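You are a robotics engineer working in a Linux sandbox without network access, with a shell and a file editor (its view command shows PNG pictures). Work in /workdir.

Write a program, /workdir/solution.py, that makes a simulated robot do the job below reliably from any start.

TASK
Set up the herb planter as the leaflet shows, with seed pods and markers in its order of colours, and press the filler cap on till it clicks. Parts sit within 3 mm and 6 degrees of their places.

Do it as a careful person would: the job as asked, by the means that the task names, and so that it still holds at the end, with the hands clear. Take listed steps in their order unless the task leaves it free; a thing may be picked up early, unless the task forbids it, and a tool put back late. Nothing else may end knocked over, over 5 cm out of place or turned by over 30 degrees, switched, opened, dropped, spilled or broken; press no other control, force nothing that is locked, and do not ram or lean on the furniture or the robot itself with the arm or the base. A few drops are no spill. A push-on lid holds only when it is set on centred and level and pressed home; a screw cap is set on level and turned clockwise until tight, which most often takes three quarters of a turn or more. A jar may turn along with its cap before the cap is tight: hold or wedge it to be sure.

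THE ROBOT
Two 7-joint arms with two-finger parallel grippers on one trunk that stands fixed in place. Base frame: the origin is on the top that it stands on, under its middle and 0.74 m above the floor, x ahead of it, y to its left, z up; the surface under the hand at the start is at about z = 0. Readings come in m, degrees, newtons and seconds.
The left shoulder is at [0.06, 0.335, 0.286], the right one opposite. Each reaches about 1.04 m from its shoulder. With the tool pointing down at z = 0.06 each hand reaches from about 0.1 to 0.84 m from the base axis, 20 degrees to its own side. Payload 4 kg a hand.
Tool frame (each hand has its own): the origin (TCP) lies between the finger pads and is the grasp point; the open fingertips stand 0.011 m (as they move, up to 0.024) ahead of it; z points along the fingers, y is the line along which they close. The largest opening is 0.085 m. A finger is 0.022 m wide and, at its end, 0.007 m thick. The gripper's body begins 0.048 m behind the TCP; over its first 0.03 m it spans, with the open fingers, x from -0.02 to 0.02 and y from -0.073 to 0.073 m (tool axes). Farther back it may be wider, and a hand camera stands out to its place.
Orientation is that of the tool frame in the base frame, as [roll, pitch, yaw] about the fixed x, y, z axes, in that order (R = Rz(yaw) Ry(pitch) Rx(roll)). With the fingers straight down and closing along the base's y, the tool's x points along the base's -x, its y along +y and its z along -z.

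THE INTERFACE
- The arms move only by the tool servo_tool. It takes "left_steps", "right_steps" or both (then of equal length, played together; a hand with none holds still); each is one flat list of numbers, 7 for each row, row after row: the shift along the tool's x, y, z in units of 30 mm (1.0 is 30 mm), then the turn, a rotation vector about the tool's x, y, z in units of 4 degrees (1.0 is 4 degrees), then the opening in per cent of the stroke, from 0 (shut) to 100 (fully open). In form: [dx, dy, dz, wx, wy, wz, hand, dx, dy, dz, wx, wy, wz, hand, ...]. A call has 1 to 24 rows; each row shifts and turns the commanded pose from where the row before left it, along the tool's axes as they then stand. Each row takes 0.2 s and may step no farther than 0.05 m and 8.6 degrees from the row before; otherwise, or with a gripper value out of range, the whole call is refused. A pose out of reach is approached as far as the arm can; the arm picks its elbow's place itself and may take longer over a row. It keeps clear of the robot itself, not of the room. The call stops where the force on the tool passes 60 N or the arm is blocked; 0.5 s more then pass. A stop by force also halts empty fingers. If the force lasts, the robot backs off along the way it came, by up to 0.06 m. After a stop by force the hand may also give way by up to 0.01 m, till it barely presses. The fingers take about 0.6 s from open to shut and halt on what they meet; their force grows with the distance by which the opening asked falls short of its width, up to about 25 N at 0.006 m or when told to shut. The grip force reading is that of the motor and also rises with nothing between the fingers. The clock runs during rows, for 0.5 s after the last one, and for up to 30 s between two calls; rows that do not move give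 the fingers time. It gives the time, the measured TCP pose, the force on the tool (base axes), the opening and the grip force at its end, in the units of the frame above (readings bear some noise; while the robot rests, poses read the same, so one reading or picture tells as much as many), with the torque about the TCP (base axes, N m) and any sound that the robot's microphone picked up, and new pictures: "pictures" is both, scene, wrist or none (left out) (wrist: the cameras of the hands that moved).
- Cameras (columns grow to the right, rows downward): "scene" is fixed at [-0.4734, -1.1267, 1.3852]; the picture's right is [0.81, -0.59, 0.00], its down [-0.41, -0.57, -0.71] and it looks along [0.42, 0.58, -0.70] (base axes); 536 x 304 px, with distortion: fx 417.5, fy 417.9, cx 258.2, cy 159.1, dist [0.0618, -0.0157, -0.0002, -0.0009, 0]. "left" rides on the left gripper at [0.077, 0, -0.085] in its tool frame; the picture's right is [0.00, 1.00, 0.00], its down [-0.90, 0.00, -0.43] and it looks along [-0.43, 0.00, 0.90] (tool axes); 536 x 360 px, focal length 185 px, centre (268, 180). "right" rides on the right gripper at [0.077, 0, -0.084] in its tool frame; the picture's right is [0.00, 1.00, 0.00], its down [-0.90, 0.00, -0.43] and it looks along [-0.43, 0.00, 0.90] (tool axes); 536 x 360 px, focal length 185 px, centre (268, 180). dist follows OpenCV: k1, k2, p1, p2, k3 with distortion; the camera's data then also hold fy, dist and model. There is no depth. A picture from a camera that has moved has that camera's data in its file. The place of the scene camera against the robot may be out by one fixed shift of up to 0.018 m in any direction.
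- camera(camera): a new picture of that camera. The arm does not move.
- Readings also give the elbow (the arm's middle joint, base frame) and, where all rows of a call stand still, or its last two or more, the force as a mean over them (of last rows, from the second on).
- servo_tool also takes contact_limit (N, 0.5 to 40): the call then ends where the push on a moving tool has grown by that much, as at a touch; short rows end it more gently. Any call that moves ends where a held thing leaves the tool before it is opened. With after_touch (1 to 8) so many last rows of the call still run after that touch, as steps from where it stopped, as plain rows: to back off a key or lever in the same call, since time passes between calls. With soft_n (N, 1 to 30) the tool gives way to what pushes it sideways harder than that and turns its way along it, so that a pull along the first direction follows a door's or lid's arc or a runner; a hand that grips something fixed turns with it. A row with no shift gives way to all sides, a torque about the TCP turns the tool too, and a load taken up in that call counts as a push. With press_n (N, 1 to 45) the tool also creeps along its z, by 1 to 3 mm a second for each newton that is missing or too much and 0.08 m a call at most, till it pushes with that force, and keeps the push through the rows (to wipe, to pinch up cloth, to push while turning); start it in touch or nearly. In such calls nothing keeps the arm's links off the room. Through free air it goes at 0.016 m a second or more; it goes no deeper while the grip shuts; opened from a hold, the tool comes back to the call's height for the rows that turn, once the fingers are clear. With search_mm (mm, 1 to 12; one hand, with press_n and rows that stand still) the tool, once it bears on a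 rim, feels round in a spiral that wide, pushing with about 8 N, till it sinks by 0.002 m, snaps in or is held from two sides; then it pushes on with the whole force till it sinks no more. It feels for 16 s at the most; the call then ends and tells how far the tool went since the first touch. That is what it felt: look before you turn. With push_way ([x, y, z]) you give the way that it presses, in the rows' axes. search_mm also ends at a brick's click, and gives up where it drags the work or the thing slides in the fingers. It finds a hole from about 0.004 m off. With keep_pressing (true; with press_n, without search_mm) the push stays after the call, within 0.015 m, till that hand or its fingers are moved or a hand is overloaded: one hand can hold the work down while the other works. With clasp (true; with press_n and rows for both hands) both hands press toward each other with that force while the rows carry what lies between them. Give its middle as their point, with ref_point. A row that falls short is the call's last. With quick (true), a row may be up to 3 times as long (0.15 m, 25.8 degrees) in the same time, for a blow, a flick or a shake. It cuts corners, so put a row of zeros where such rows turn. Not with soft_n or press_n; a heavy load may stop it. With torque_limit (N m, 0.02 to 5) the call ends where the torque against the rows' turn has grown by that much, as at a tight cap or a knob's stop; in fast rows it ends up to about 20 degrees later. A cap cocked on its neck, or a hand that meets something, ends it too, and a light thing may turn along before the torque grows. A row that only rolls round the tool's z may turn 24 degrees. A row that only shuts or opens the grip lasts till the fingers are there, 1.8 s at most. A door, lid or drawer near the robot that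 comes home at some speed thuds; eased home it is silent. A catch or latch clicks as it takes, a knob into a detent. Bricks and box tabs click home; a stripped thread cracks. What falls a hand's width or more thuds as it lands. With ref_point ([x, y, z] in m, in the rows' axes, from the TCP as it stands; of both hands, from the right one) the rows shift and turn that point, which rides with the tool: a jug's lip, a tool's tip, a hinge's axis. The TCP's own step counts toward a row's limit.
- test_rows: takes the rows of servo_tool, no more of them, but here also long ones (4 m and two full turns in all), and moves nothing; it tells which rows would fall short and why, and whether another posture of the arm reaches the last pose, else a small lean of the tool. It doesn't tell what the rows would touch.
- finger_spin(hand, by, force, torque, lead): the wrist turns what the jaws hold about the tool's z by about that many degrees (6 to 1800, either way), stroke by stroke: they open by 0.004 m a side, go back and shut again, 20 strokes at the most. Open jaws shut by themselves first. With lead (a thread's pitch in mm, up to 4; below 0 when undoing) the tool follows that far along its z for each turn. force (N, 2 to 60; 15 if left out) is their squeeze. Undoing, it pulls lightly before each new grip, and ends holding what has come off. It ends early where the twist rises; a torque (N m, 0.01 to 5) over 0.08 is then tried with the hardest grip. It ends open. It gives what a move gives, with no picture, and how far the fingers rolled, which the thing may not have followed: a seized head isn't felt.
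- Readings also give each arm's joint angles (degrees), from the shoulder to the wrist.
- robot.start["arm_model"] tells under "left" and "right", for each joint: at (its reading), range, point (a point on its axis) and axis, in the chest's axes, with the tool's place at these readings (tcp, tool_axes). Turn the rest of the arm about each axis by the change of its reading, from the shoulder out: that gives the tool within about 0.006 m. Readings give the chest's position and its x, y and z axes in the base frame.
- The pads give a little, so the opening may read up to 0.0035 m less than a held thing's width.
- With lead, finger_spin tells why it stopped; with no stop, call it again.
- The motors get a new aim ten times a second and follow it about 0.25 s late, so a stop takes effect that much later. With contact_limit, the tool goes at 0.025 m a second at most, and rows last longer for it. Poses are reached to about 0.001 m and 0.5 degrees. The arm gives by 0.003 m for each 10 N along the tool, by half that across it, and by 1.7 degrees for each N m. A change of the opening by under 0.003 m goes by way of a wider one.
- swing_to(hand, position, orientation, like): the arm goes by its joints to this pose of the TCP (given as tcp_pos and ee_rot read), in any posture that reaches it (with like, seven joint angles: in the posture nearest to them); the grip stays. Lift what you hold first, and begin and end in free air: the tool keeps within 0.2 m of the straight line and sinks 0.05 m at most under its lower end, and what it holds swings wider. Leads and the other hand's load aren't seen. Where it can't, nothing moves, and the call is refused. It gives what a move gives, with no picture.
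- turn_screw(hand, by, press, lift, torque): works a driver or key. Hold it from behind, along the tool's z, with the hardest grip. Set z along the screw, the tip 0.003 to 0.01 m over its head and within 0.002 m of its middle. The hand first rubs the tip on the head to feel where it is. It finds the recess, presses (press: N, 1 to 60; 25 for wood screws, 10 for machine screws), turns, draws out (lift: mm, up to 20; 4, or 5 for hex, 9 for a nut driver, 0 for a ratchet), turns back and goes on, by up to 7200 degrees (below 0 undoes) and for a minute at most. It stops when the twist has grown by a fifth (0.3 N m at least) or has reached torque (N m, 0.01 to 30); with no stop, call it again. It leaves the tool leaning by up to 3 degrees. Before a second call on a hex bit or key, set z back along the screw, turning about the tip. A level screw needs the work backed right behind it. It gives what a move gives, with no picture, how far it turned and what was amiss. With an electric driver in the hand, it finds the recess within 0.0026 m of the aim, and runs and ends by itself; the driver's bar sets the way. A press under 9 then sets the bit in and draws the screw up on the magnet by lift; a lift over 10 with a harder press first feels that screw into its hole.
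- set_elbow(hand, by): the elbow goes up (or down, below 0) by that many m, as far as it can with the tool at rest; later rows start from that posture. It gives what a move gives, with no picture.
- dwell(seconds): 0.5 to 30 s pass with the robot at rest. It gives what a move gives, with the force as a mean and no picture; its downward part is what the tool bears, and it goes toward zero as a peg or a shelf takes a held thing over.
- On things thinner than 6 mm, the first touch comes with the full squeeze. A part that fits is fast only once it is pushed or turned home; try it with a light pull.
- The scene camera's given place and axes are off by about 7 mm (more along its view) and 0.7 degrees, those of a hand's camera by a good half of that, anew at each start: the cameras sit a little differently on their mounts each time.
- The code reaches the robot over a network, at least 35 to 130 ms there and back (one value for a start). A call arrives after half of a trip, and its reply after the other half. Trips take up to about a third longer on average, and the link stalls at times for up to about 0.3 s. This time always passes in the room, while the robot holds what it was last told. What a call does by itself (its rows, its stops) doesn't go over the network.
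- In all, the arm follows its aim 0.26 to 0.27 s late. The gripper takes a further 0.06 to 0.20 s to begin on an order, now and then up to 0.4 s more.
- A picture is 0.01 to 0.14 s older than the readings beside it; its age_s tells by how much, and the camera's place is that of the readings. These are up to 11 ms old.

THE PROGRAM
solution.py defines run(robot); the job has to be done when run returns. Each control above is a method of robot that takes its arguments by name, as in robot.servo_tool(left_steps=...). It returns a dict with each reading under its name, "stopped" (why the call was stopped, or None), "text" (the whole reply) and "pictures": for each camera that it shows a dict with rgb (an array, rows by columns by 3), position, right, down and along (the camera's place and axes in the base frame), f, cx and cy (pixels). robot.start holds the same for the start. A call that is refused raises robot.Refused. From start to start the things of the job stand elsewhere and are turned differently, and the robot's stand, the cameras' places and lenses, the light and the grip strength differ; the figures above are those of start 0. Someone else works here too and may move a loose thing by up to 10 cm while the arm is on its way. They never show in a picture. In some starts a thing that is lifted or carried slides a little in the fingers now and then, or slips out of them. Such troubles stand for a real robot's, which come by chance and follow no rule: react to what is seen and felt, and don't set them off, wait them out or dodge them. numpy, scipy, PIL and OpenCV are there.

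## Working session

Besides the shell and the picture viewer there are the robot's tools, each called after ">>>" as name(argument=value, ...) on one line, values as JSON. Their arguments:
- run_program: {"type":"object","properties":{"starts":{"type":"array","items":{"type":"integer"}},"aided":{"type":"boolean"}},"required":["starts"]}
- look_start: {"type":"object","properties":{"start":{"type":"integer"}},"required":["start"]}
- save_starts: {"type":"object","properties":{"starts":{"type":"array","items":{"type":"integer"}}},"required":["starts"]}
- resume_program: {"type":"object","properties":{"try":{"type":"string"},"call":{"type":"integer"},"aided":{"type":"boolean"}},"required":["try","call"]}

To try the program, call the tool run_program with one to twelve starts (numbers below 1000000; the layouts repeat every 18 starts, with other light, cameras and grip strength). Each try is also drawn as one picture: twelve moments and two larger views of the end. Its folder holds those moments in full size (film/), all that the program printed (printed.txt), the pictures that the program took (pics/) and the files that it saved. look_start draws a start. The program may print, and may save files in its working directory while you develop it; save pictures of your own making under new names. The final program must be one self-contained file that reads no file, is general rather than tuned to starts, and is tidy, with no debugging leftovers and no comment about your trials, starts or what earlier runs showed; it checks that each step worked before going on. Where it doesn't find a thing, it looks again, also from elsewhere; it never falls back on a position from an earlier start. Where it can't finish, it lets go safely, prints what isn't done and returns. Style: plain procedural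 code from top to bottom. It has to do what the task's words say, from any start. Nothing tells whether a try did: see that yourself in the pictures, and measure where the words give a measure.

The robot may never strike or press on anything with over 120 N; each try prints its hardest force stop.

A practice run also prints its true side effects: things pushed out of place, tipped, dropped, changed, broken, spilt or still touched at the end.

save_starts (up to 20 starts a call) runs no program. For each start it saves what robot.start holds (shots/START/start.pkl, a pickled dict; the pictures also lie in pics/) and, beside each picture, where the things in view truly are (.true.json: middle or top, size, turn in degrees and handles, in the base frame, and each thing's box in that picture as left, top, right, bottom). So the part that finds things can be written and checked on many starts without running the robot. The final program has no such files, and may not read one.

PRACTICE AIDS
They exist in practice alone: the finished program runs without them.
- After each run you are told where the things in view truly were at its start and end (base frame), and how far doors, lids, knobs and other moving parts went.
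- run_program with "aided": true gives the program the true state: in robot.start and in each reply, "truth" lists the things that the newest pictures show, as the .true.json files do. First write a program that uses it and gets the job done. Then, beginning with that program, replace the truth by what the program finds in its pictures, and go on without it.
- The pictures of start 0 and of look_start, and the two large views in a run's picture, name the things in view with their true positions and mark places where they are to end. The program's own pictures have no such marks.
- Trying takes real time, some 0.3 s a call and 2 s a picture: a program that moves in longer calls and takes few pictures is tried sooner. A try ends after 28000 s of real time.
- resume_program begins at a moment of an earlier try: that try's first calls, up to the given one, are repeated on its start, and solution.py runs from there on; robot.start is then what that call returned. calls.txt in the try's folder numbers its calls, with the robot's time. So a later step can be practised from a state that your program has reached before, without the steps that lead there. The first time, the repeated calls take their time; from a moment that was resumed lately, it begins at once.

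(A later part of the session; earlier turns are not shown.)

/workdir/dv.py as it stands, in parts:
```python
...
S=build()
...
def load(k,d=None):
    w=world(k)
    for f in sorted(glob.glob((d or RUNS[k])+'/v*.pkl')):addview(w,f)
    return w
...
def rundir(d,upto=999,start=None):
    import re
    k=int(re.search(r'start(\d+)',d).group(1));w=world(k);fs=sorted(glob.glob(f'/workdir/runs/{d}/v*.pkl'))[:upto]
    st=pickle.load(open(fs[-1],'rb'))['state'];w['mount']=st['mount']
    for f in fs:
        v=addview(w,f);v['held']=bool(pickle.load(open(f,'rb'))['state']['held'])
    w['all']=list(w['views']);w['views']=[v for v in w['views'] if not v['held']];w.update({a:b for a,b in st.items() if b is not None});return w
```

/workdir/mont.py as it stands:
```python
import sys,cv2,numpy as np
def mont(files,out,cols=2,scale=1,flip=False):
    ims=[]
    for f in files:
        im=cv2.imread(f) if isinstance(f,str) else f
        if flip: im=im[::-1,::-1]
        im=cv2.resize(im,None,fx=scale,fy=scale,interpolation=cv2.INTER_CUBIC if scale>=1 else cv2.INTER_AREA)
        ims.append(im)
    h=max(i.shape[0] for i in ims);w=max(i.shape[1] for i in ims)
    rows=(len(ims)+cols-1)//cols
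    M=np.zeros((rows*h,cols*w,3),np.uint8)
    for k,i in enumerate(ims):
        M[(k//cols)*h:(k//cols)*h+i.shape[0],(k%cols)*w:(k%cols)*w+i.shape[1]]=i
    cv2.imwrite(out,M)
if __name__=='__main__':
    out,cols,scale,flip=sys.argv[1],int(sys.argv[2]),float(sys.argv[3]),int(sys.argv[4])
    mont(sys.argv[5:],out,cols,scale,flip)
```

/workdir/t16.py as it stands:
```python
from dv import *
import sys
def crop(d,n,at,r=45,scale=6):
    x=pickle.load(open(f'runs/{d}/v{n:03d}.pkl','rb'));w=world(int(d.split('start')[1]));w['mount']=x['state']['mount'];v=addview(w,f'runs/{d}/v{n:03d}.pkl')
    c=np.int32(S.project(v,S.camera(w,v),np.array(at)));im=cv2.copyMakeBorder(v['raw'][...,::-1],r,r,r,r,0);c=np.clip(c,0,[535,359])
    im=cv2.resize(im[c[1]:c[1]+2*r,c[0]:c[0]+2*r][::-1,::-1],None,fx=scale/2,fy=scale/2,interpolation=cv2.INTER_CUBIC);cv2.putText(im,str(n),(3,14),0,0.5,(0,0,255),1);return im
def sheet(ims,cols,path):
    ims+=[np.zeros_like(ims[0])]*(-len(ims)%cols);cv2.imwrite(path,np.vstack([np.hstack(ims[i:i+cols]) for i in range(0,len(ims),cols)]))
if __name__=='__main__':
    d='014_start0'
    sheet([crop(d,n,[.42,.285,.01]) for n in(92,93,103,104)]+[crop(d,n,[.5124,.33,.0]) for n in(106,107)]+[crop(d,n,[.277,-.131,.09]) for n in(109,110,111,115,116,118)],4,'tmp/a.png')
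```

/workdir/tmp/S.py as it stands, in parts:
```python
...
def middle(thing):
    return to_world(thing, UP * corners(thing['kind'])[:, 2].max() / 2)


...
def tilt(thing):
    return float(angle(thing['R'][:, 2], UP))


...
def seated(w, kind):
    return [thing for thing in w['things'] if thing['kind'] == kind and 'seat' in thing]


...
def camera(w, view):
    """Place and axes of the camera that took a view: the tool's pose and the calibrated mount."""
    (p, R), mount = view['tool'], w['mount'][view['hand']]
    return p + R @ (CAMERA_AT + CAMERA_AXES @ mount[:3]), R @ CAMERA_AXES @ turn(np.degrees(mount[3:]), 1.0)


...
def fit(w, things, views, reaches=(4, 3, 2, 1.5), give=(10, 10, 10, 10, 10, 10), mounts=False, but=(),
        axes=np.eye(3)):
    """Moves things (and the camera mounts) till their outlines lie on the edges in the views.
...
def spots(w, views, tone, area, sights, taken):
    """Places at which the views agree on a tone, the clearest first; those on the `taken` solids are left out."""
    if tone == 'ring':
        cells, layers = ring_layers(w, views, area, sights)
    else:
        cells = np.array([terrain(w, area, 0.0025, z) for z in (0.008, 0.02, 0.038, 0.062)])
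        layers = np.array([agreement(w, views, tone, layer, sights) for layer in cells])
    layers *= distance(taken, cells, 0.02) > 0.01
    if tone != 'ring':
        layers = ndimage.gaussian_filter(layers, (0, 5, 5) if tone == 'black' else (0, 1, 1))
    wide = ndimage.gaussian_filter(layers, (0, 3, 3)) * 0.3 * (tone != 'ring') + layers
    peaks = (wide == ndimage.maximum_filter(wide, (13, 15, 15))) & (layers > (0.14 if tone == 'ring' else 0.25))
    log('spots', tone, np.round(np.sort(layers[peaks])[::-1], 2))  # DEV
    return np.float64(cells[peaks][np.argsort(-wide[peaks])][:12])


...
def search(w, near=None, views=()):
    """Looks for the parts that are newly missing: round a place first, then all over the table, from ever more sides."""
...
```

>>> run_program(starts=[18,27,30,35], aided=true)

```text
start 18: the program ran to its end; ended at 1213 s after 653 calls; force stops 0; side effects: none; picture: runs/016_start18/film.png
truly, at the start (base frame, m): planter deck middle [0.302, 0.226, 0.025], turned -1.0 degrees; pod cup middle [0.108, -0.499, 0.03], turned 29.0 degrees; basil seed pod middle [0.333, -0.338, 0.042], turned 68.0 degrees; sprouting dome middle [0.241, -0.445, 0.028], turned -80.0 degrees; basil marker middle [0.269, 0.323, 0.03], turned -91.0 degrees; pod cup middle [0.046, -0.214, 0.03], turned -127.0 degrees; chive seed pod middle [0.281, -0.21, 0.042], turned 79.0 degrees; sprouting dome middle [0.545, -0.317, 0.02], turned -100.0 degrees; chive marker middle [0.409, 0.32, 0.03], turned -91.0 degrees; pod cup middle [0.149, 0.023, 0.03], turned -122.0 degrees; sprouting dome middle [0.504, -0.511, 0.02], turned -29.0 degrees; dill marker middle [0.199, 0.324, 0.03], turned -91.0 degrees; pod cup middle [0.327, -0.27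, 0.038], turned -96.0 degrees; thyme seed pod middle [0.432, -0.135, 0.034], turned -42.0 degrees; sprouting dome middle [0.405, -0.265, 0.028], turned -116.0 degrees; thyme marker middle [0.339, 0.321, 0.03], turned -91.0 degrees
truly, at the end (base frame, m): planter deck middle [0.318, -0.021, 0.077], turned -90.0 degrees; pod cup middle [0.322, 0.021, 0.049], turned -150.0 degrees; basil seed pod middle [0.323, 0.087, 0.056], turned 53.0 degrees; sprouting dome middle [0.323, 0.021, 0.088], turned -21.0 degrees; basil marker middle [0.278, 0.086, 0.087], turned -90.0 degrees; pod cup middle [0.322, -0.064, 0.049], turned 113.0 degrees; chive seed pod middle [0.321, 0.021, 0.056], turned 65.0 degrees; sprouting dome middle [0.322, 0.086, 0.088], turned 51.0 degrees; chive marker middle [0.278, 0.02, 0.087], turned -90.0 degrees; pod cup middle [0.322, 0.087, 0.049], turned 58.0 degrees; dill seed pod middle [0.322, -0.064, 0.056], turned 62.0 degrees; sprouting dome middle [0.321, -0.129, 0.088], turned -135.0 degrees; dill marker middle [0.278, -0.062, 0.087], turned -90.0 degrees; pod cup middle [0.321, -0.13, 0.049], turned -42.0 degrees; thyme seed pod middle [0.321, -0.13, 0.056], turned 4.0 degrees; sprouting dome middle [0.321, -0.064, 0.088], turned 4.0 degrees

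start 27: the program ran to its end; ended at 1185 s after 655 calls; force stops 0; side effects: none; picture: runs/016_start27/film.png
truly, at the start (base frame, m): planter deck middle [0.367, 0.125, 0.025], turned 0.0 degrees; pod cup middle [0.311, -0.309, 0.038], turned -99.0 degrees; basil seed pod middle [0.681, -0.467, 0.034], turned -174.0 degrees; sprouting dome middle [0.224, -0.222, 0.02], turned -143.0 degrees; basil marker middle [0.332, 0.221, 0.03], turned -90.0 degrees; pod cup middle [0.501, -0.587, 0.02], turned -175.0 degrees; chive seed pod middle [0.475, -0.169, 0.034], turned 21.0 degrees; sprouting dome middle [0.663, -0.383, 0.02], turned 20.0 degrees; chive marker middle [0.472, 0.221, 0.03], turned -90.0 degrees; pod cup middle [0.187, -0.085, 0.03], turned 111.0 degrees; dill seed pod middle [0.42, -0.6, 0.034], turned -5.0 degrees; sprouting dome middle [0.268, -0.612, 0.02], turned 23.0 degrees; dill marker middle [0.262, 0.221, 0.03], turned -90.0 degrees; pod cup middle [0.404, -0.476, 0.038], turned -160.0 degrees; thyme seed pod middle [0.166, -0.34, 0.034], turned -47.0 degrees; sprouting dome middle [0.167, -0.612, 0.02], turned 86.0 degrees
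truly, at the end (base frame, m): planter deck middle [0.367, -0.122, 0.077], turned -90.0 degrees; pod cup middle [0.372, -0.229, 0.049], turned -88.0 degrees; basil seed pod middle [0.372, -0.014, 0.056], turned 111.0 degrees; sprouting dome middle [0.371, -0.014, 0.088], turned -161.0 degrees; basil marker middle [0.326, -0.015, 0.087], turned -90.0 degrees; pod cup middle [0.371, -0.165, 0.049], turned 30.0 degrees; chive seed pod middle [0.371, -0.079, 0.056], turned 116.0 degrees; sprouting dome middle [0.372, -0.229, 0.088], turned 164.0 degrees; chive marker middle [0.327, -0.08, 0.087], turned -90.0 degrees; pod cup middle [0.371, -0.014, 0.049], turned -174.0 degrees; dill seed pod middle [0.37, -0.165, 0.056], turned 40.0 degrees; sprouting dome middle [0.371, -0.08, 0.088], turned 173.0 degrees; dill marker middle [0.327, -0.165, 0.087], turned -89.0 degrees; pod cup middle [0.37, -0.08, 0.049], turned 20.0 degrees; thyme seed pod middle [0.372, -0.228, 0.056], turned 43.0 degrees; sprouting dome middle [0.371, -0.163, 0.088], turned -60.0 degrees

start 30: the program ran to its end; ended at 1529 s after 814 calls; force stops 0; side effects: none; picture: runs/016_start30/film.png
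truly, at the start (base frame, m): planter deck middle [0.367, 0.075, 0.025], turned 0.0 degrees; pod cup middle [0.183, -0.242, 0.03], turned -44.0 degrees; basil seed pod middle [0.259, -0.301, 0.034], turned 101.0 degrees; sprouting dome middle [0.238, -0.392, 0.028], turned 131.0 degrees; basil marker middle [0.332, 0.171, 0.03], turned -90.0 degrees; pod cup middle [0.446, -0.404, 0.038], turned 13.0 degrees; chive seed pod middle [0.172, -0.52, 0.016], turned 91.0 degrees; sprouting dome middle [0.337, -0.653, 0.02], turned -89.0 degrees; chive marker middle [0.472, 0.171, 0.03], turned -90.0 degrees; pod cup middle [0.363, -0.521, 0.038], turned 160.0 degrees; dill seed pod middle [0.559, -0.434, 0.016], turned 89.0 degrees; sprouting dome middle [0.475, -0.568, 0.028], turned 102.0 degrees; dill marker middle [0.262, 0.171, 0.03], turned -90.0 degrees; pod cup middle [0.645, -0.54, 0.03], turned -163.0 degrees; thyme seed pod middle [0.594, -0.466, 0.034], turned 106.0 degrees; sprouting dome middle [0.214, -0.647, 0.02], turned -11.0 degrees
truly, at the end (base frame, m): planter deck middle [0.368, -0.173, 0.077], turned -90.0 degrees; pod cup middle [0.372, -0.281, 0.049], turned -30.0 degrees; basil seed pod middle [0.373, -0.066, 0.056], turned -124.0 degrees; sprouting dome middle [0.37, -0.13, 0.088], turned -170.0 degrees; basil marker middle [0.328, -0.066, 0.087], turned -90.0 degrees; pod cup middle [0.374, -0.066, 0.049], turned 73.0 degrees; chive seed pod middle [0.371, -0.13, 0.056], turned 147.0 degrees; sprouting dome middle [0.373, -0.065, 0.088], turned -29.0 degrees; chive marker middle [0.33, -0.123, 0.095], turned -170.0 degrees; pod cup middle [0.371, -0.131, 0.049], turned -170.0 degrees; dill seed pod middle [0.372, -0.214, 0.056],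 turned -27.0 degrees; sprouting dome middle [0.372, -0.28, 0.088], turned 147.0 degrees; dill marker middle [0.328, -0.214, 0.087], turned -90.0 degrees; pod cup middle [0.373, -0.214, 0.049], turned -29.0 degrees; thyme seed pod middle [0.373, -0.28, 0.056], turned -119.0 degrees; sprouting dome middle [0.373, -0.214, 0.088], turned -41.0 degrees

start 35: the program ran to its end; ended at 1402 s after 724 calls; force stops 0; side effects: none; picture: runs/016_start35/film.png
truly, at the start (base frame, m): planter deck middle [0.333, 0.198, 0.025], turned -178.0 degrees; pod cup middle [0.145, -0.122, 0.03], turned -162.0 degrees; basil seed pod middle [0.298, -0.338, 0.042], turned 104.0 degrees; basil marker middle [0.282, 0.321, 0.03], turned -90.0 degrees; pod cup middle [0.091, -0.223, 0.03], turned -39.0 degrees; sprouting dome middle [0.431, -0.377, 0.028], turned -140.0 degrees; chive marker middle [0.422, 0.321, 0.03], turned -90.0 degrees; pod cup middle [0.345, -0.543, 0.03], turned 31.0 degrees; dill seed pod middle [0.174, -0.41, 0.042], turned 97.0 degrees; sprouting dome middle [0.457, -0.526, 0.02], turned 169.0 degrees; dill marker middle [0.212, 0.321, 0.03], turned -90.0 degrees; pod cup middle [0.435, 0.033, 0.03], turned 111.0 degrees; thyme seed pod middle [0.009, -0.204, 0.034], turned 32.0 degrees; sprouting dome middle [0.444, -0.103, 0.02], turned 21.0 degrees; thyme marker middle [0.352, 0.321, 0.03], turned -90.0 degrees; float gauge middle [0.399, 0.388, 0.049], turned -46.0 degrees
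truly, at the end (base frame, m): planter deck middle [0.317, -0.022, 0.077], turned -90.0 degrees; pod cup middle [0.321, 0.02, 0.049], turned -57.0 degrees; basil seed pod middle [0.32, 0.085, 0.056], turned 29.0 degrees; sprouting dome middle [0.32, 0.021, 0.088], turned -138.0 degrees; basil marker middle [0.277, 0.086, 0.087], turned -90.0 degrees; pod cup middle [0.321, -0.065, 0.049], turned -174.0 degrees; chive seed pod middle [0.321, 0.019, 0.056], turned -1.0 degrees; sprouting dome middle [0.321, -0.064, 0.088], turned -64.0 degrees; chive marker middle [0.277, 0.02, 0.087], turned -90.0 degrees; pod cup middle [0.32, 0.085, 0.049], turned 17.0 degrees; dill seed pod middle [0.322, -0.065, 0.056], turned 67.0 degrees; sprouting dome middle [0.32, 0.085, 0.088], turned 3.0 degrees; dill marker middle [0.278, -0.065, 0.087], turned -90.0 degrees; pod cup middle [0.321, -0.132, 0.049], turned 124.0 degrees; thyme seed pod middle [0.321, -0.131, 0.056], turned -177.0 degrees; sprouting dome middle [0.32, -0.131, 0.088], turned 35.0 degrees
```

```bash
cd /workdir && for s in 18 27 30 35; do echo "== $s"; ./an.sh 016_start$s 190; done
```

```text
== 18
PICK red pod left lean 0 total 2.9 [0.432 -0.1355 0. ] tilt 0 goal 108 t 620.6
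  [74] hold red pod match 0.67 81 shift [0. 0. 4.5] [0. -0. -0.] slid 0.67 free 0.73 [0.6 0. 3.5] 0.2
PICK dome right lean 20 total 3.0 [0.241 -0.4448 0.008 ] tilt 0 goal -42 t 1119.5
  [137]The planter is set up.
  [137]END t 1213.4 calls 615 pics 137
== 27
PICK cap right lean 60 total 1.5 [0.2028 0.2767 0.0067] tilt 49 goal -108 t 241.4
  [37] hold cap match 0.61 39 shift [-3.8 -0. 4.3] [-0. -7.1 0. ] slid 0.40 free 0.61 [-3.8 -0. 4.3] 7.1
PICK purple pod right lean 0 total 2.9 [0.4749 -0.1691 -0. ] tilt 0 goal -42 t 616.0
  [76] hold purple pod match 0.70 79 shift [-0. 0. 3.9] [0. -0. -0.] slid 0.70 free 0.71 [-0.2 0. 3.3] 0.7
PICK yellow marker right lean 0 total 3.4 [0.2618 0.2208 0.008 ] tilt 0 goal 42 t 762.5
  [90]DOUBT yellow marker [0.2618 0.2208 0.008 ] 0.65
PICK dome right lean 10 total 3.0 [0.2675 -0.6117 0. ] tilt 0 goal -42 t 1094.8
  [136]The planter is set up.
  [136]END t 1185.5 calls 616 pics 136
== 30
PICK purple pod right lean -100 total 2.3 [0.2057 -0.5197 0.0121] tilt 83 goal None t 751.9
PICK yellow pod right lean -90 total 2.2 [0.5242 -0.4339 0.0121] tilt 83 goal None t 870.0
PICK yellow marker right lean 0 total 3.4 [0.2611 0.1712 0.008 ] tilt 0 goal 42 t 1074.2
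  [110]DOUBT yellow marker [0.2611 0.1712 0.008 ] 0.73
PICK purple marker left lean 0 total 3.3 [0.4714 0.1707 0.008 ] tilt 0 goal -42 t 1094.0
  [115] hold purple marker match 0.64 15 shift [-5.5 -0. 9.8] [-0. 0.1 -0. ] slid 0.51 free 0.64 [-5.5 -0. 9.8] 0.1
PICK yellow marker right lean 0 total 2.9 [0.2609 0.17 0.0062] tilt 0 goal 42 t 1174.5
  [121]DOUBT yellow marker [0.2609 0.17 0.0062] 0.81
PICK yellow marker right lean 0 total 3.0 [0.262 0.1711 0.008 ] tilt 0 goal 42 t 1198.7
  [130]NOT SEATED purple marker
  [132]GONE purple marker [0.3277 -0.1308 0.0654]
PICK purple marker right lean 10 total 2.3 [0.3277 -0.1549 0.0569] tilt 7 goal -42 t 1274.6
  [139] hold purple marker match 0.57 31 shift [-0. 0. 7.3] [-0. 0. 0.] slid 0.57 free 0.59 [-0.3 0. 7.5] 0.1
PICK dome right lean 20 total 2.7 [0.2382 -0.3922 0.008 ] tilt 0 goal -42 t 1438.1
  [167]The planter is set up.
  [167]END t 1529.0 calls 768 pics 167
== 35
PICK cup left lean 0 total 3.0 [0.4351 0.0333 -0. ] tilt 0 goal 108 t 468.9
  [50]DOUBT cup [0.4354 0.0332 -0. ] 0.83
  [52]GONE cup [0.4354 0.0332 -0. ]
PICK dome right lean 10 total 3.0 [0.2583 -0.5546 0. ] tilt 0 goal -42 t 1302.4
  [151]The planter is set up.
  [151]END t 1402.5 calls 685 pics 151
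```

```bash
cd /workdir && awk '/PICK yellow marker right lean 0 total 3.4/{f=1} f' runs/016_start30/printed.txt | awk '/PICK dome/{exit} 1' | grep -v "^   \.\|test every" | sed 's/np.float64//g; s/  */ /g; s/\[ /[/g' | cut -c1-210 | head -150
```

```text
PICK yellow marker right lean 0 total 3.4 [0.2611 0.1712 0.008 ] tilt 0 goal 42 t 1074.2
 pic 110
 refit yellow marker 1 match 0.42 33 [-0.6 -0.6 0. ] tilt 0
DOUBT yellow marker [0.2611 0.1712 0.008 ] 0.73
 AUDIT yellow marker [-0.9 0.2 -0.9] tilt 0/0 
 pic 111
 pic 112
survey 4 views 2 need 0.0043
 refit yellow marker 2 match 0.81 75 [-0.2 -1.1 -1.8] tilt 0
PICK purple marker left lean 0 total 3.3 [0.4714 0.1707 0.008 ] tilt 0 goal -42 t 1094.0
 pic 113
 AUDIT purple marker [-0.5 -0.3 -0.2] tilt 1/0 
 pic 114
 AUDIT purple marker [-0.6 -0.2 -0. ] tilt 1/0 
PUT purple marker score 1.6 [0.3277 -0.1308 0.0654]
 pic 115
 hold purple marker match 0.64 15 shift [-5.5 -0. 9.8] [-0. 0.1 -0. ] slid 0.51 free 0.64 [-5.5 -0. 9.8] 0.1
 AUDIT purple marker [-0.3 0.1 0.6] tilt 0/0; purple marker [-0.3 0.1 0.7] tilt 0/0; purple marker [-0.3 -5.4 -9.2] tilt 0/0 
 lower [0. 0.] [-0. 1.3 4.6]
 pic 116
 refit purple marker 1 match 0.52 49 [0.1 0. -0.2] tilt 0
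 AUDIT purple marker [-0.3 22.2 3.5] tilt 0/97 
 deck [0. -0.1 0.1] [0.6 -0.8 60.9] 0.69
PICK red marker right lean 0 total 3.0 [0.4018 0.1709 0.008 ] tilt 0 goal 108 t 1124.9
 pic 117
 pic 118
PUT red marker score 1.5 [0.3281 -0.2808 0.0655]
 pic 119
 hold red marker match 0.70 17 shift [-0. 0. -0.8] [0. 0. 0.] slid 0.70 free 0.73 [-0.4 0.1 -0.5] 0.1
 AUDIT red marker [-0.2 0.1 0.1] tilt 0/0; red marker [-0.2 0.1 0.9] tilt 0/0; red marker [-0.3 0.5 0.6] tilt 0/0 
 lower [0. 0.] [0.4 -0.5 0.4]
 pic 120
 refit red marker 1 match 0.81 49 [0.4 0. -0.5] tilt 0
 AUDIT red marker [-0.9 0.2 -0.4] tilt 0/0 
 deck [0.3 0. -0.2] [0.9 -0.8 60.7] 0.69
PICK yellow marker right lean 0 total 2.9 [0.2609 0.17 0.0062] tilt 0 goal 42 t 1174.5
 pic 121
 refit yellow marker 1 match 0.42 33 [-0. 1.3 0.1] tilt 0
DOUBT yellow marker [0.2609 0.17 0.0062] 0.81
 AUDIT yellow marker [-1.1 -0.9 -2.7] tilt 0/0 
 pic 122
 pic 123
survey 4 views 2 need 0.0
 refit yellow marker 2 match 0.71 78 [1.1 1. 1.3] tilt 2
PICK yellow marker right lean 0 total 3.0 [0.262 0.1711 0.008 ] tilt 0 goal 42 t 1198.7
 pic 124
 AUDIT yellow marker [-0.5 0.3 -0.9] tilt 0/0 
 pic 125
 AUDIT yellow marker [-0.5 0.1 -0.9] tilt 0/0 
PUT yellow marker score 1.7 [0.3282 -0.2148 0.0653]
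 pic 126
 hold yellow marker match 0.72 39 shift [-0. 0. 0.2] [-0. -0. -0.] slid 0.72 free 0.77 [-1.1 0. 0.6] 1.3
 AUDIT yellow marker [-0.8 0.5 -0.7] tilt 0/0; yellow marker [-0.8 0.5 -0.9] tilt 0/0; yellow marker [-1.4 0.5 -1.3] tilt 1/0 
 lower [0. 0.] [-0.3 -0. 12.8]
 lower [0. -0.8] [-1.7 -0.1 -0.7]
 pic 127
 refit yellow marker 1 match 0.82 45 [-0.8 0.1 -0.4] tilt 0
 AUDIT yellow marker [0.2 -0.8 -0.6] tilt 0/0 
 deck [0.2 0. 0.2] [1.1 -0.7 60.8] 0.72
 pic 128
 pic 129
 pic 130
survey 16 views 3 need 0.0316
 refit green marker 3 match 0.75 148 [0. -0.4 -0.4] tilt 1
 refit purple marker 3 match 0.32 142 [0.3 0.2 -0.9] tilt 1
 refit yellow marker 3 match 0.74 140 [-1.3 0.1 -0.4] tilt 2
 refit red marker 3 match 0.74 174 [-0.1 -0.8 -0.5] tilt 1
 AUDIT green marker [-0.5 1.3 -0.5] tilt 0/0; purple marker [-0.3 22.2 3.5] tilt 0/97; yellow marker [0.2 -0.8 -0.6] tilt 0/0 
NOT SEATED purple marker
 pic 131
 pic 132
survey 4 views 2 need 0.0
 refit purple marker 2 match 0.33 94 [0.1 -0.1 -1.2] tilt 2
GONE purple marker [0.3277 -0.1308 0.0654]
 pic 133
 pic 134
 pic 135
 pic 136
survey 49 views 6 need 0.0269
spots purple [0.78 0.65]
 spot [0.3652 -0.1308 0.1028] [0.0648] ('purple marker', 0.16, 30, 1)
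 spot [0.3277 -0.1458 0.0848] [0.0648] ('purple marker', 0.58, 204, 7)
 AUDIT deck [-0.1 0.3 0.3] tilt 0/0; green pod [-0. -0.9 -0.2] tilt 0/0; green marker [-0.5 1.3 -0.5] tilt 0/0; purple pod [0.1 0.2 -0. ] tilt 0/0; yellow pod [0.4 -0.7 0.1] tilt 0/0; yellow marker [0.2 -0.8 -0
 deck [-0.1 -0. 0.1] [1. -0.8 60.9] 0.71
PICK purple marker right lean 10 total 2.3 [0.3277 -0.1549 0.0569] tilt 7 goal -42 t 1274.6
 pic 137
 AUDIT purple marker [-0.3 -4.6 -5.3] tilt 8/97 
 pic 138
 AUDIT purple marker [-0.3 -4.6 -5.3] tilt 8/97 
PUT purple marker score 1.6 [0.3282 -0.1307 0.0655]
 pic 139
 hold purple marker match 0.57 31 shift [-0. 0. 7.3] [-0. 0. 0.] slid 0.57 free 0.59 [-0.3 0. 7.5] 0.1
 AUDIT purple marker [-0.1 -5.8 -5.3] tilt 0/92; purple marker [-0.1 -7.1 -12.5] tilt 0/92; purple marker [-0.1 -7.4 -12.6] tilt 0/92 
 lower [0. 0.] [1.5 -0.3 -3.6]
 pic 140
 refit purple marker 1 match 0.81 50 [1.3 -0.3 0.2] tilt 0
 AUDIT purple marker [-1.8 -7.7 -8.4] tilt 0/90 
 deck [-0.1 0. -0.1] [0.9 -0.8 60.8] 0.67
```

```bash
cd /workdir && cat > t23.py <<'EOF'
from t16 import *
d='016_start30'
sheet([crop(d,n,[.4714,.1707,.04]) for n in(113,114)]+[crop(d,n,[.328,-.13,.15],70,6*45/70) [:270,:270] for n in(115,)]+[crop(d,n,[.328,-.131,.09]) for n in(116,128,129,130,131,132,137,138)]+[crop(d,n,[.328,-.13,.15],70,6*45/70)[:270,:270] for n in(139,)]+[crop(d,n,[.328,-.131,.09]) for n in(140,141,142,143)],4,'tmp/a.png')
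EOF
python t23.py
```

```text
(no output)
```

View /workdir/tmp/a.png

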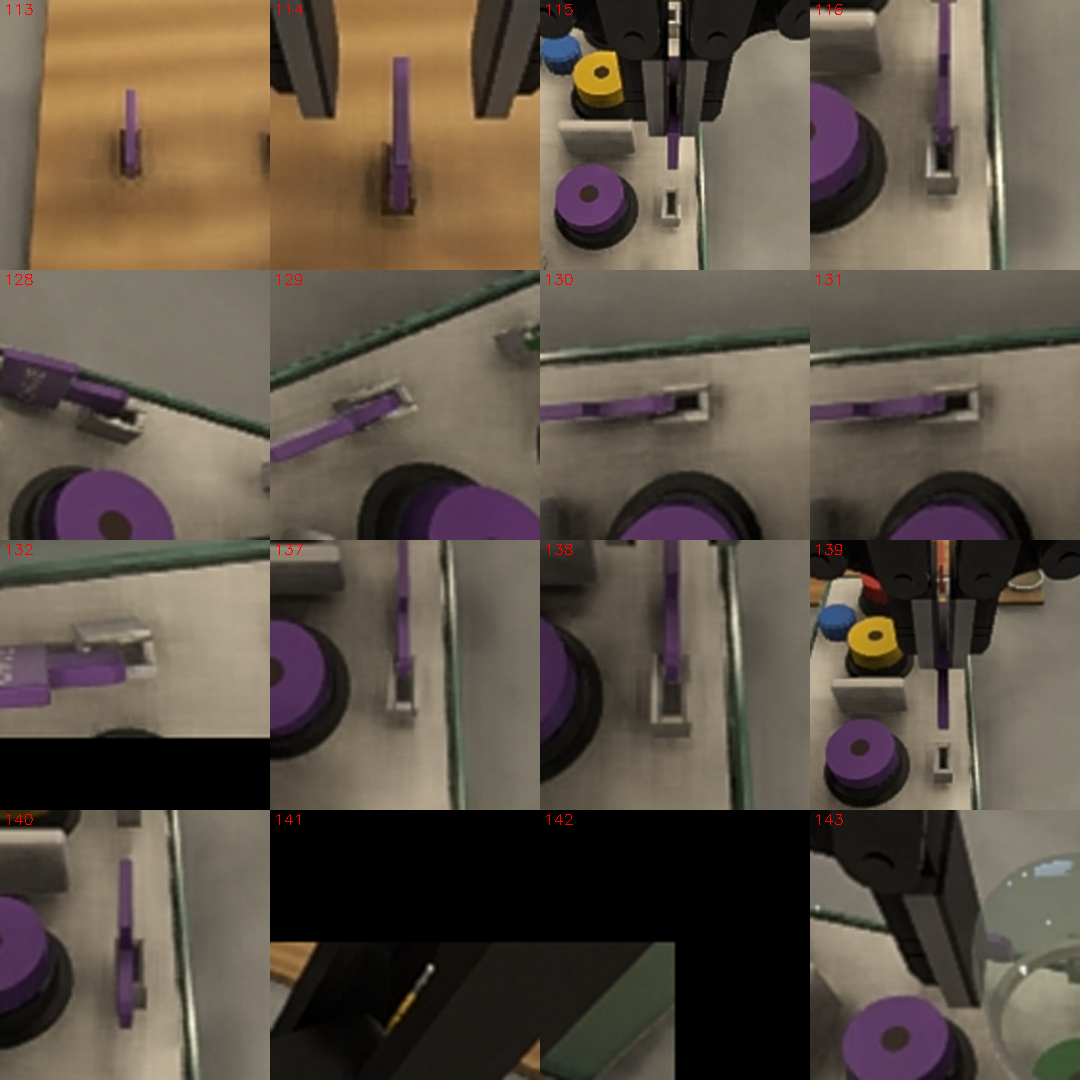

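```bash
cd /workdir && cat > st2.py <<'EOF'
import re,sys,glob,numpy as np,collections
np.set_printoptions(precision=1,suppress=True,linewidth=200)
E=collections.defaultdict(list)
for d in sorted(glob.glob(f'runs/{sys.argv[1]}_start*')):
    L=open(d+'/printed.txt').read().split('\n');lean=None
    for i,l in enumerate(L):
        if l.startswith('PICK') and 'lean' in l:lean=int(re.search(r'lean (\S+)',l)[1])
        if l.startswith('  hold') and L[i+1].startswith('  AUDIT'):
            kind=re.match(r'  hold (?:\w+ )??(\w+) match',l)[1];v=[np.array(x.split(),float) for x in re.findall(r'\[(.*?)\]',L[i+1])]
            if len(v)==3:
                E[kind].append(np.ravel(v))
                if np.abs(v[0]).max()>2 or np.abs(v[1]).max()>2:print(d[5:],'lean',lean,re.sub(' +',' ',l)[:130],'|',re.sub(r'(\w+ )?\w+ \[','[',re.sub(' +',' ',L[i+1][8:])))
for k,e in E.items():e=np.array(e);print(k,len(e),'median',np.median(e,0),'rms',np.sqrt((e**2).mean(0)))
EOF
python st2.py 016; grep -h "lower" runs/016_start*/printed.txt | awk '{print $2,$3,$4}' | sort | uniq -c | sort -rn | head; awk '/PICK cap/{f=1} f' runs/016_start27/printed.txt | awk '/PICK gauge/{exit} 1' | sed 's/np.float64//g; s/  */ /g; s/\[ /[/g' | cut -c1-230 | tail -32
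```

```text
016_start18 lean 0  hold red pod match 0.67 81 shift [0. 0. 4.5] [ 0. -0. -0.] slid 0.67 free 0.73 [0.6 0. 3.5] 0.2 | [0.1 0.3 3.6] tilt 0/0; [ 0.1 0.3 -0.9] tilt 0/0; [-0.3 -0.3 0.1] tilt 0/0 
016_start27 lean 0  hold purple pod match 0.70 79 shift [-0. 0. 3.9] [ 0. -0. -0.] slid 0.70 free 0.71 [-0.2 0. 3.3] 0.7 | [-0.5 -0.8 2.8] tilt 0/0; [-0.5 -0.8 -1.1] tilt 0/0; [-0.3 -0.7 -0.5] tilt 1/0 
016_start30 lean 10  hold purple marker match 0.57 31 shift [-0. 0. 7.3] [-0. 0. 0.] slid 0.57 free 0.59 [-0.3 0. 7.5] 0.1 | [-0.1 -5.8 -5.3] tilt 0/92; [ -0.1 -7.1 -12.5] tilt 0/92; [ -0.1 -7.4 -12.6] tilt 0/92 
deck 4 median [-0.2 -0.1  0.2 -0.2 -0.1  0.6 -0.2 -0.1  0.8] rms [0.6 0.1 0.5 0.6 0.1 0.8 0.4 0.1 0.8]
gauge 2 median [-0.1 -0.1  0.2 -0.1 -0.1  0.2 -0.1 -0.6  0.8] rms [0.4 0.5 0.9 0.4 0.5 0.8 0.6 0.6 1.3]
cup 16 median [-0.1  0.   0.5 -0.1  0.1 -0.2 -0.3 -0.3 -0.2] rms [0.5 0.6 0.5 0.6 0.5 0.7 1.  0.8 1.1]
pod 18 median [ 0.   0.1  0.2  0.   0.2 -0.2 -0.2  0.  -0.5] rms [0.5 0.4 1.2 0.6 0.5 0.8 0.7 0.6 0.7]
marker 16 median [-0.1  0.1 -0.2 -0.2  0.1 -0.3 -0.1 -0.3 -0.8] rms [0.5 1.5 1.5 0.5 1.8 3.2 0.8 2.6 4.3]
dome 16 median [-0.2 -0.3 -0.8 -0.2 -0.3 -0.8  0.   0.1 -0.2] rms [0.5 0.4 0.9 0.4 0.4 0.9 0.3 0.3 0.3]
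     19 [0 0] [
     12 [0. 0.] [
      7 [0 0] [-0.1
      4 [0. 0.] [-0.1
      4 [0 0] [-0.7
      4 [0 0] [-0.6
      3 [0 0] [-0.
      2 [0. 0.] [0.7
      2 [0. 0.] [-0.7
      2 [0 0] [0.5
 refit green marker 1 match 0.00 0 [0. 0. 0.] tilt 0
 refit yellow marker 1 match 0.47 44 [-0.4 -0.3 -0.1] tilt 0
 . r 266.4 n 1 p [0.188 0.274 0.166] err [-0.8 -0.4 -0.1] 0.4 elb 9 q7 -71.3 F [-0.5, -0.2, -0.5] w 0.0532 
 . r 268.4 n 7 p [0.19 0.275 0.065] err [0.9 0.9 0.7] 0.6 elb 13 q7 -67.3 F [0.3, -0.3, 0.3] w 0.0532 
 . r 269.2 n 1 p [0.19 0.274 0.064] err [-0.4 -0.5 -0.7] 0.1 elb 14 q7 -67.3 F [-0.1, 0.8, 0.1] w 0.0532 
 pic 36
 refit green marker 1 match 0.00 0 [0. 0. 0.] tilt 0
 . r 270.1 n 1 p [0.189 0.275 0.065] err [0.3 0.5 0.7] 0.5 elb 9 q7 -69.4 F [-0.3, -0.3, -0.4] w 0.0532 
 . r 271.9 n 6 p [0.188 0.274 0.036] err [-0.2 0.1 -0.3] 0.1 elb 15 q7 -68.1 F [-0.2, -0.5, -0.2] w 0.0532 {'contact_limit': 4} 
 . r 273.4 n 1 p [0.188 0.274 0.036] err [0. -0.2 -0.3] 0.1 elb 15 q7 -68.1 F [0.9, 0.8, 0.3] w 0.028 
 . r 275.5 n 8 p [0.19 0.274 0.167] err [1.3 -0.6 1.6] 0.1 elb 7 q7 -72.2 F [0.6, -0.8, -0.5] w 0.028 
PUT cap score 0.2 [0.4048 -0.1974 0.059 ]
 . r 278.3 n 1 p [0.386 0.008 0.179] err [-0.3 -0. -0.1] 0.1 elb 11 q7 -52.4 F [-0.4, 1.1, 0.6] w 0.028 {'swing': [0, 0, -1, 0, 1, 0, 0]} 
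 . r 280.9 n 1 p [0.412 -0.209 0.166] err [0.1 0. -0.4] 0.2 elb 6 q7 -25.6 F [0.9, 0.5, -0.9] w 0.028 {'swing': [1, 0, 1, 0, -1, 0, 1]} 
 test every row is in reach
 . r 281.8 n 1 p [0.412 -0.209 0.166] err [0. 0.2 0. ] 0.1 elb 6 q7 -25.7 F [-0.4, 0.1, -1.2] w 0.028 
 pic 37
 hold cap match 0.61 39 shift [-3.8 -0. 4.3] [-0. -7.1 0. ] slid 0.40 free 0.61 [-3.8 -0. 4.3] 7.1
 . r 283.4 n 2 p [0.413 -0.211 0.167] err [0.2 -0.3 0.8] 0.2 elb 4 q7 -27.6 F [1.0, 0.4, 0.6] w 0.028 
 . r 285.2 n 6 p [0.412 -0.211 0.102] err [-0.5 -0.2 -0.4] 0.1 elb 3 q7 -22.4 F [0.3, -1.0, 0.4] w 0.028 
 . r 286.0 n 1 p [0.412 -0.211 0.102] err [-0.6 -0.2 0.1] 0.4 elb 3 q7 -22.6 F [-0.4, -0.5, -0.4] w 0.028 
 . r 286.8 n 1 p [0.413 -0.212 0.102] err [0.4 -0.8 0.3] 0.2 elb 4 q7 -22.5 F [0.0, -0.2, -0.3] w 0.028 
 . r 287.6 n 1 p [0.413 -0.21 0.102] err [0.1 1. -0.5] 0.2 elb 3 q7 -22.6 F [0.3, -0.2, 0.6] w 0.028 
 . r 288.4 n 1 p [0.413 -0.21 0.102] err [0.1 0.9 0.1] 0.2 elb 3 q7 -22.5 F [-1.0, 0.2, 1.0] w 0.028 
 . r 289.2 n 1 p [0.412 -0.211 0.101] err [-0. -0.4 -0.4] 0.6 elb 4 q7 -22.6 F [0.1, 0.0, 0.3] w 0.028 
 . r 290.6 n 7 p [0.413 -0.21 0.096] err [0.9 0.5 14.2] 0.3 elb 4 q7 -22.3 F [-0.7, 0.3, 0.7] w 0.028 {'contact_limit': 4} stopped in row 4 (right hand): the force on the tool changed by as much as was asked; the commanded pose no
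 lower [0. 0.] [0.9 0.5 6.2]
 . r 292.4 n 6 p [0.414 -0.21 0.096] err [0.1 0.2 -0.5] 0.4 elb 1 q7 -22.2 F [-1.5, -0.8, 13.5] w 0.028 {'press_n': 14, 'push_way': [0.8007313709487336, -0.002090982571910871, 0.5990199490588319]} 
 . r 300.3 n 6 p [0.41 -0.208 0.09 ] err [-3.8 2.5 -5.7] 1.0 elb 2 q7 -20.6 F [0.4, 0.9, 1.2] w 0.028 {'press_n': 17, 'push_way': [0.804893797355914, -0.0010357108156492378, 0.5934179827752804], 'search_mm': 4} stopped in row 6 (r
 . r 301.2 n 1 p [0.41 -0.208 0.09 ] err [-0.1 0. 0. ] 0.6 elb 2 q7 -20.5 F [-1.0, -0.1, 0.6] w 0.0358 
 . r 303.0 n 6 p [0.41 -0.208 0.156] err [0.4 -0.8 1.1] 0.2 elb 4 q7 -25.7 F [0.1, -0.5, 0.1] w 0.0358 
 . r 304.4 n 1 p [0.41 -0.208 0.155] err [0.4 0.8 -0.4] 0.7 elb 2 q7 -25.9 F [-0.6, 0.0, 0.2] w 0.0852 
```

```bash
cd /workdir && export OMP_NUM_THREADS=1; cat > t24.py <<'EOF'
# seat checks: true and empty seats in recorded runs
from dv import *
import re,collections
S.log=lambda *a:None
for d in sys.argv[1:]:
    w=rundir(d);A=w['all'];final=[t for t in w['things'] if 'seat' in t];states=[pickle.load(open(v['file'],'rb'))['state'] for v in A]
    out=collections.defaultdict(list)
    for i,(v,st) in enumerate(zip(A,states)):
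        if v['held'] or not st['things'] or not any(t['kind']=='deck' and 'seat' in t for t in st['things']):continue
        w['things']=st['things']
        step=[k for k in S.STEPS if S.seated(w,k)][-1]
        if step in('deck',):continue
        for t in final:
            if t['kind']!=step or np.linalg.norm(S.camera(w,v)[0]-t['p'])>0.25:continue
            now=[x for x in S.seated(w,step) if x['seat']==t['seat']];x=now[0] if now else dict(t)
            tr=dict(x);S.fit(w,[tr],[v],(5,3,2,1.5),give=(3,3,2,2,2,3),but=[x])
            if tr['seen']>20:out[step,bool(now)].append((tr['match'],np.linalg.norm(S.middle(tr)-S.middle(x))*1000,S.tilt(tr)))
    print(d)
    for k,e in sorted(out.items()):e=np.array(e);print('  ',k,len(e),'match',np.percentile(e[:,0],[0,10,50,90,100]).round(2),'off',np.percentile(e[:,1],[50,90,100]).round(1),'tilt',np.percentile(e[:,2],[50,90,100]).round(1))
EOF
python t24.py 016_start18 016_start27 > tmp/o1.txt 2>&1 & python t24.py 016_start35 016_start30; wait; cat tmp/o1.txt; grep -h "refit.* [2-4] match" runs/016_start{18,27,35}/printed.txt | awk '{k=($3 ~ /^[0-9]/)?$2:$3; for(i=1;i<=NF;i++) if($i=="match") m[k]=m[k]" "$(i+1)} END{for(k in m) print k, m[k]}'
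```

```text
016_start35
   ('cup', False) 11 match [0.01 0.04 0.08 0.19 0.26] off [2.4 4.  4.1] tilt [0.4 0.5 0.6]
   ('cup', True) 17 match [0.84 0.86 0.88 0.91 0.94] off [1.9 2.7 2.8] tilt [0.5 0.9 1.2]
   ('dome', False) 6 match [0.08 0.11 0.16 0.35 0.51] off [1.7 4.3 4.8] tilt [0.6 2.5 2.8]
   ('dome', True) 29 match [0.47 0.49 0.58 0.62 0.67] off [1.3 2.1 2.3] tilt [1.4 2.3 3. ]
   ('gauge', True) 1 match [0.63 0.63 0.63 0.63 0.63] off [0.7 0.7 0.7] tilt [0.2 0.2 0.2]
   ('marker', False) 3 match [0.32 0.32 0.34 0.36 0.36] off [1.8 2.6 2.8] tilt [0.7 0.7 0.7]
   ('marker', True) 20 match [0.69 0.73 0.82 0.86 0.89] off [0.8 1.7 2.1] tilt [0.5 2.3 2.6]
   ('pod', False) 3 match [0.08 0.1  0.15 0.18 0.19] off [0.8 0.9 0.9] tilt [0.2 0.2 0.2]
   ('pod', True) 8 match [0.43 0.49 0.64 0.81 0.85] off [1.5 2.1 2.2] tilt [0.7 1.3 1.7]
016_start30
   ('cup', True) 15 match [0.83 0.84 0.89 0.92 0.93] off [2.1 2.6 3.3] tilt [0.6 1.2 1.3]
   ('dome', False) 4 match [0.11 0.12 0.18 0.19 0.19] off [2.  3.2 3.4] tilt [0.8 0.9 1. ]
   ('dome', True) 25 match [0.47 0.51 0.58 0.63 0.66] off [1.7 2.2 2.7] tilt [1.5 1.9 2.6]
   ('gauge', True) 1 match [0.63 0.63 0.63 0.63 0.63] off [1.3 1.3 1.3] tilt [0.5 0.5 0.5]
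   ('marker', False) 6 match [0.13 0.14 0.28 0.38 0.42] off [0.9 1.7 2. ] tilt [0.2 0.4 0.4]
   ('marker', True) 35 match [0.1  0.5  0.76 0.83 0.87] off [1.  1.4 1.5] tilt [0.4 1.8 5.1]
   ('pod', False) 2 match [0.18 0.19 0.22 0.25 0.25] off [1.1 1.5 1.6] tilt [0.3 0.3 0.3]
   ('pod', True) 14 match [0.52 0.56 0.74 0.84 0.9 ] off [0.9 1.9 4.3] tilt [0.4 1.2 1.4]
016_start18
   ('cup', False) 3 match [0.12 0.12 0.12 0.13 0.13] off [4.1 4.3 4.3] tilt [0.6 0.7 0.7]
   ('cup', True) 19 match [0.77 0.86 0.88 0.92 0.93] off [1.2 2.2 2.9] tilt [0.6 1.6 3.1]
   ('dome', False) 5 match [0.06 0.07 0.15 0.18 0.18] off [1.8 2.4 2.4] tilt [0.5 1.6 2. ]
   ('dome', True) 32 match [0.38 0.45 0.54 0.66 0.77] off [1.1 2.1 3.5] tilt [1.3 2.1 2.6]
   ('gauge', True) 1 match [0.61 0.61 0.61 0.61 0.61] off [0.8 0.8 0.8] tilt [0.3 0.3 0.3]
   ('marker', False) 3 match [0.22 0.25 0.35 0.39 0.4 ] off [0.8 1.3 1.4] tilt [0.6 1.1 1.3]
   ('marker', True) 20 match [0.67 0.7  0.8  0.85 0.9 ] off [0.9 2.  2.5] tilt [0.4 0.9 2.8]
   ('pod', False) 1 match [0.55 0.55 0.55 0.55 0.55] off [1. 1. 1.] tilt [0.3 0.3 0.3]
   ('pod', True) 10 match [0.32 0.48 0.81 0.88 0.91] off [1.4 2.1 2.4] tilt [0.3 0.5 0.6]
016_start27
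   ('cup', False) 3 match [0.01 0.03 0.08 0.11 0.12] off [2.4 2.7 2.7] tilt [0.4 0.5 0.5]
   ('cup', True) 14 match [0.71 0.83 0.88 0.91 0.92] off [1.2 1.7 2. ] tilt [0.3 1.7 1.9]
   ('dome', False) 6 match [0.13 0.14 0.18 0.21 0.21] off [1.7 3.6 4. ] tilt [1.1 1.5 1.5]
   ('dome', True) 30 match [0.43 0.56 0.63 0.7  0.72] off [1.2 1.6 1.9] tilt [1.8 2.6 3.6]
   ('gauge', True) 1 match [0.58 0.58 0.58 0.58 0.58] off [1.1 1.1 1.1] tilt [0.7 0.7 0.7]
   ('marker', False) 3 match [0.27 0.28 0.32 0.36 0.37] off [0.9 2.1 2.4] tilt [0.5 1.1 1.2]
   ('marker', True) 17 match [0.54 0.61 0.75 0.84 0.86] off [0.7 1.5 1.8] tilt [0.4 1.5 2.5]
   ('pod', False) 3 match [0.15 0.16 0.23 0.38 0.42] off [2.4 3.  3.2] tilt [0.5 0.6 0.7]
   ('pod', True) 10 match [0.54 0.61 0.69 0.85 0.88] off [1.9 2.4 2.7] tilt [0.4 0.7 0.9]
pod  0.73 0.72 0.73 0.78 0.67 0.81 0.74 0.62 0.63 0.69 0.62 0.75
marker  0.73 0.76 0.76 0.79 0.61 0.83 0.79 0.67 0.77 0.76 0.81 0.77 0.80
deck  0.83 0.85 0.87
cup  0.92 0.90 0.93 0.86 0.83 0.89 0.86 0.90 0.07 0.86 0.89 0.92 0.87
dome  0.58 0.57 0.49 0.51 0.61 0.64 0.58 0.60 0.56 0.57 0.52 0.52
```

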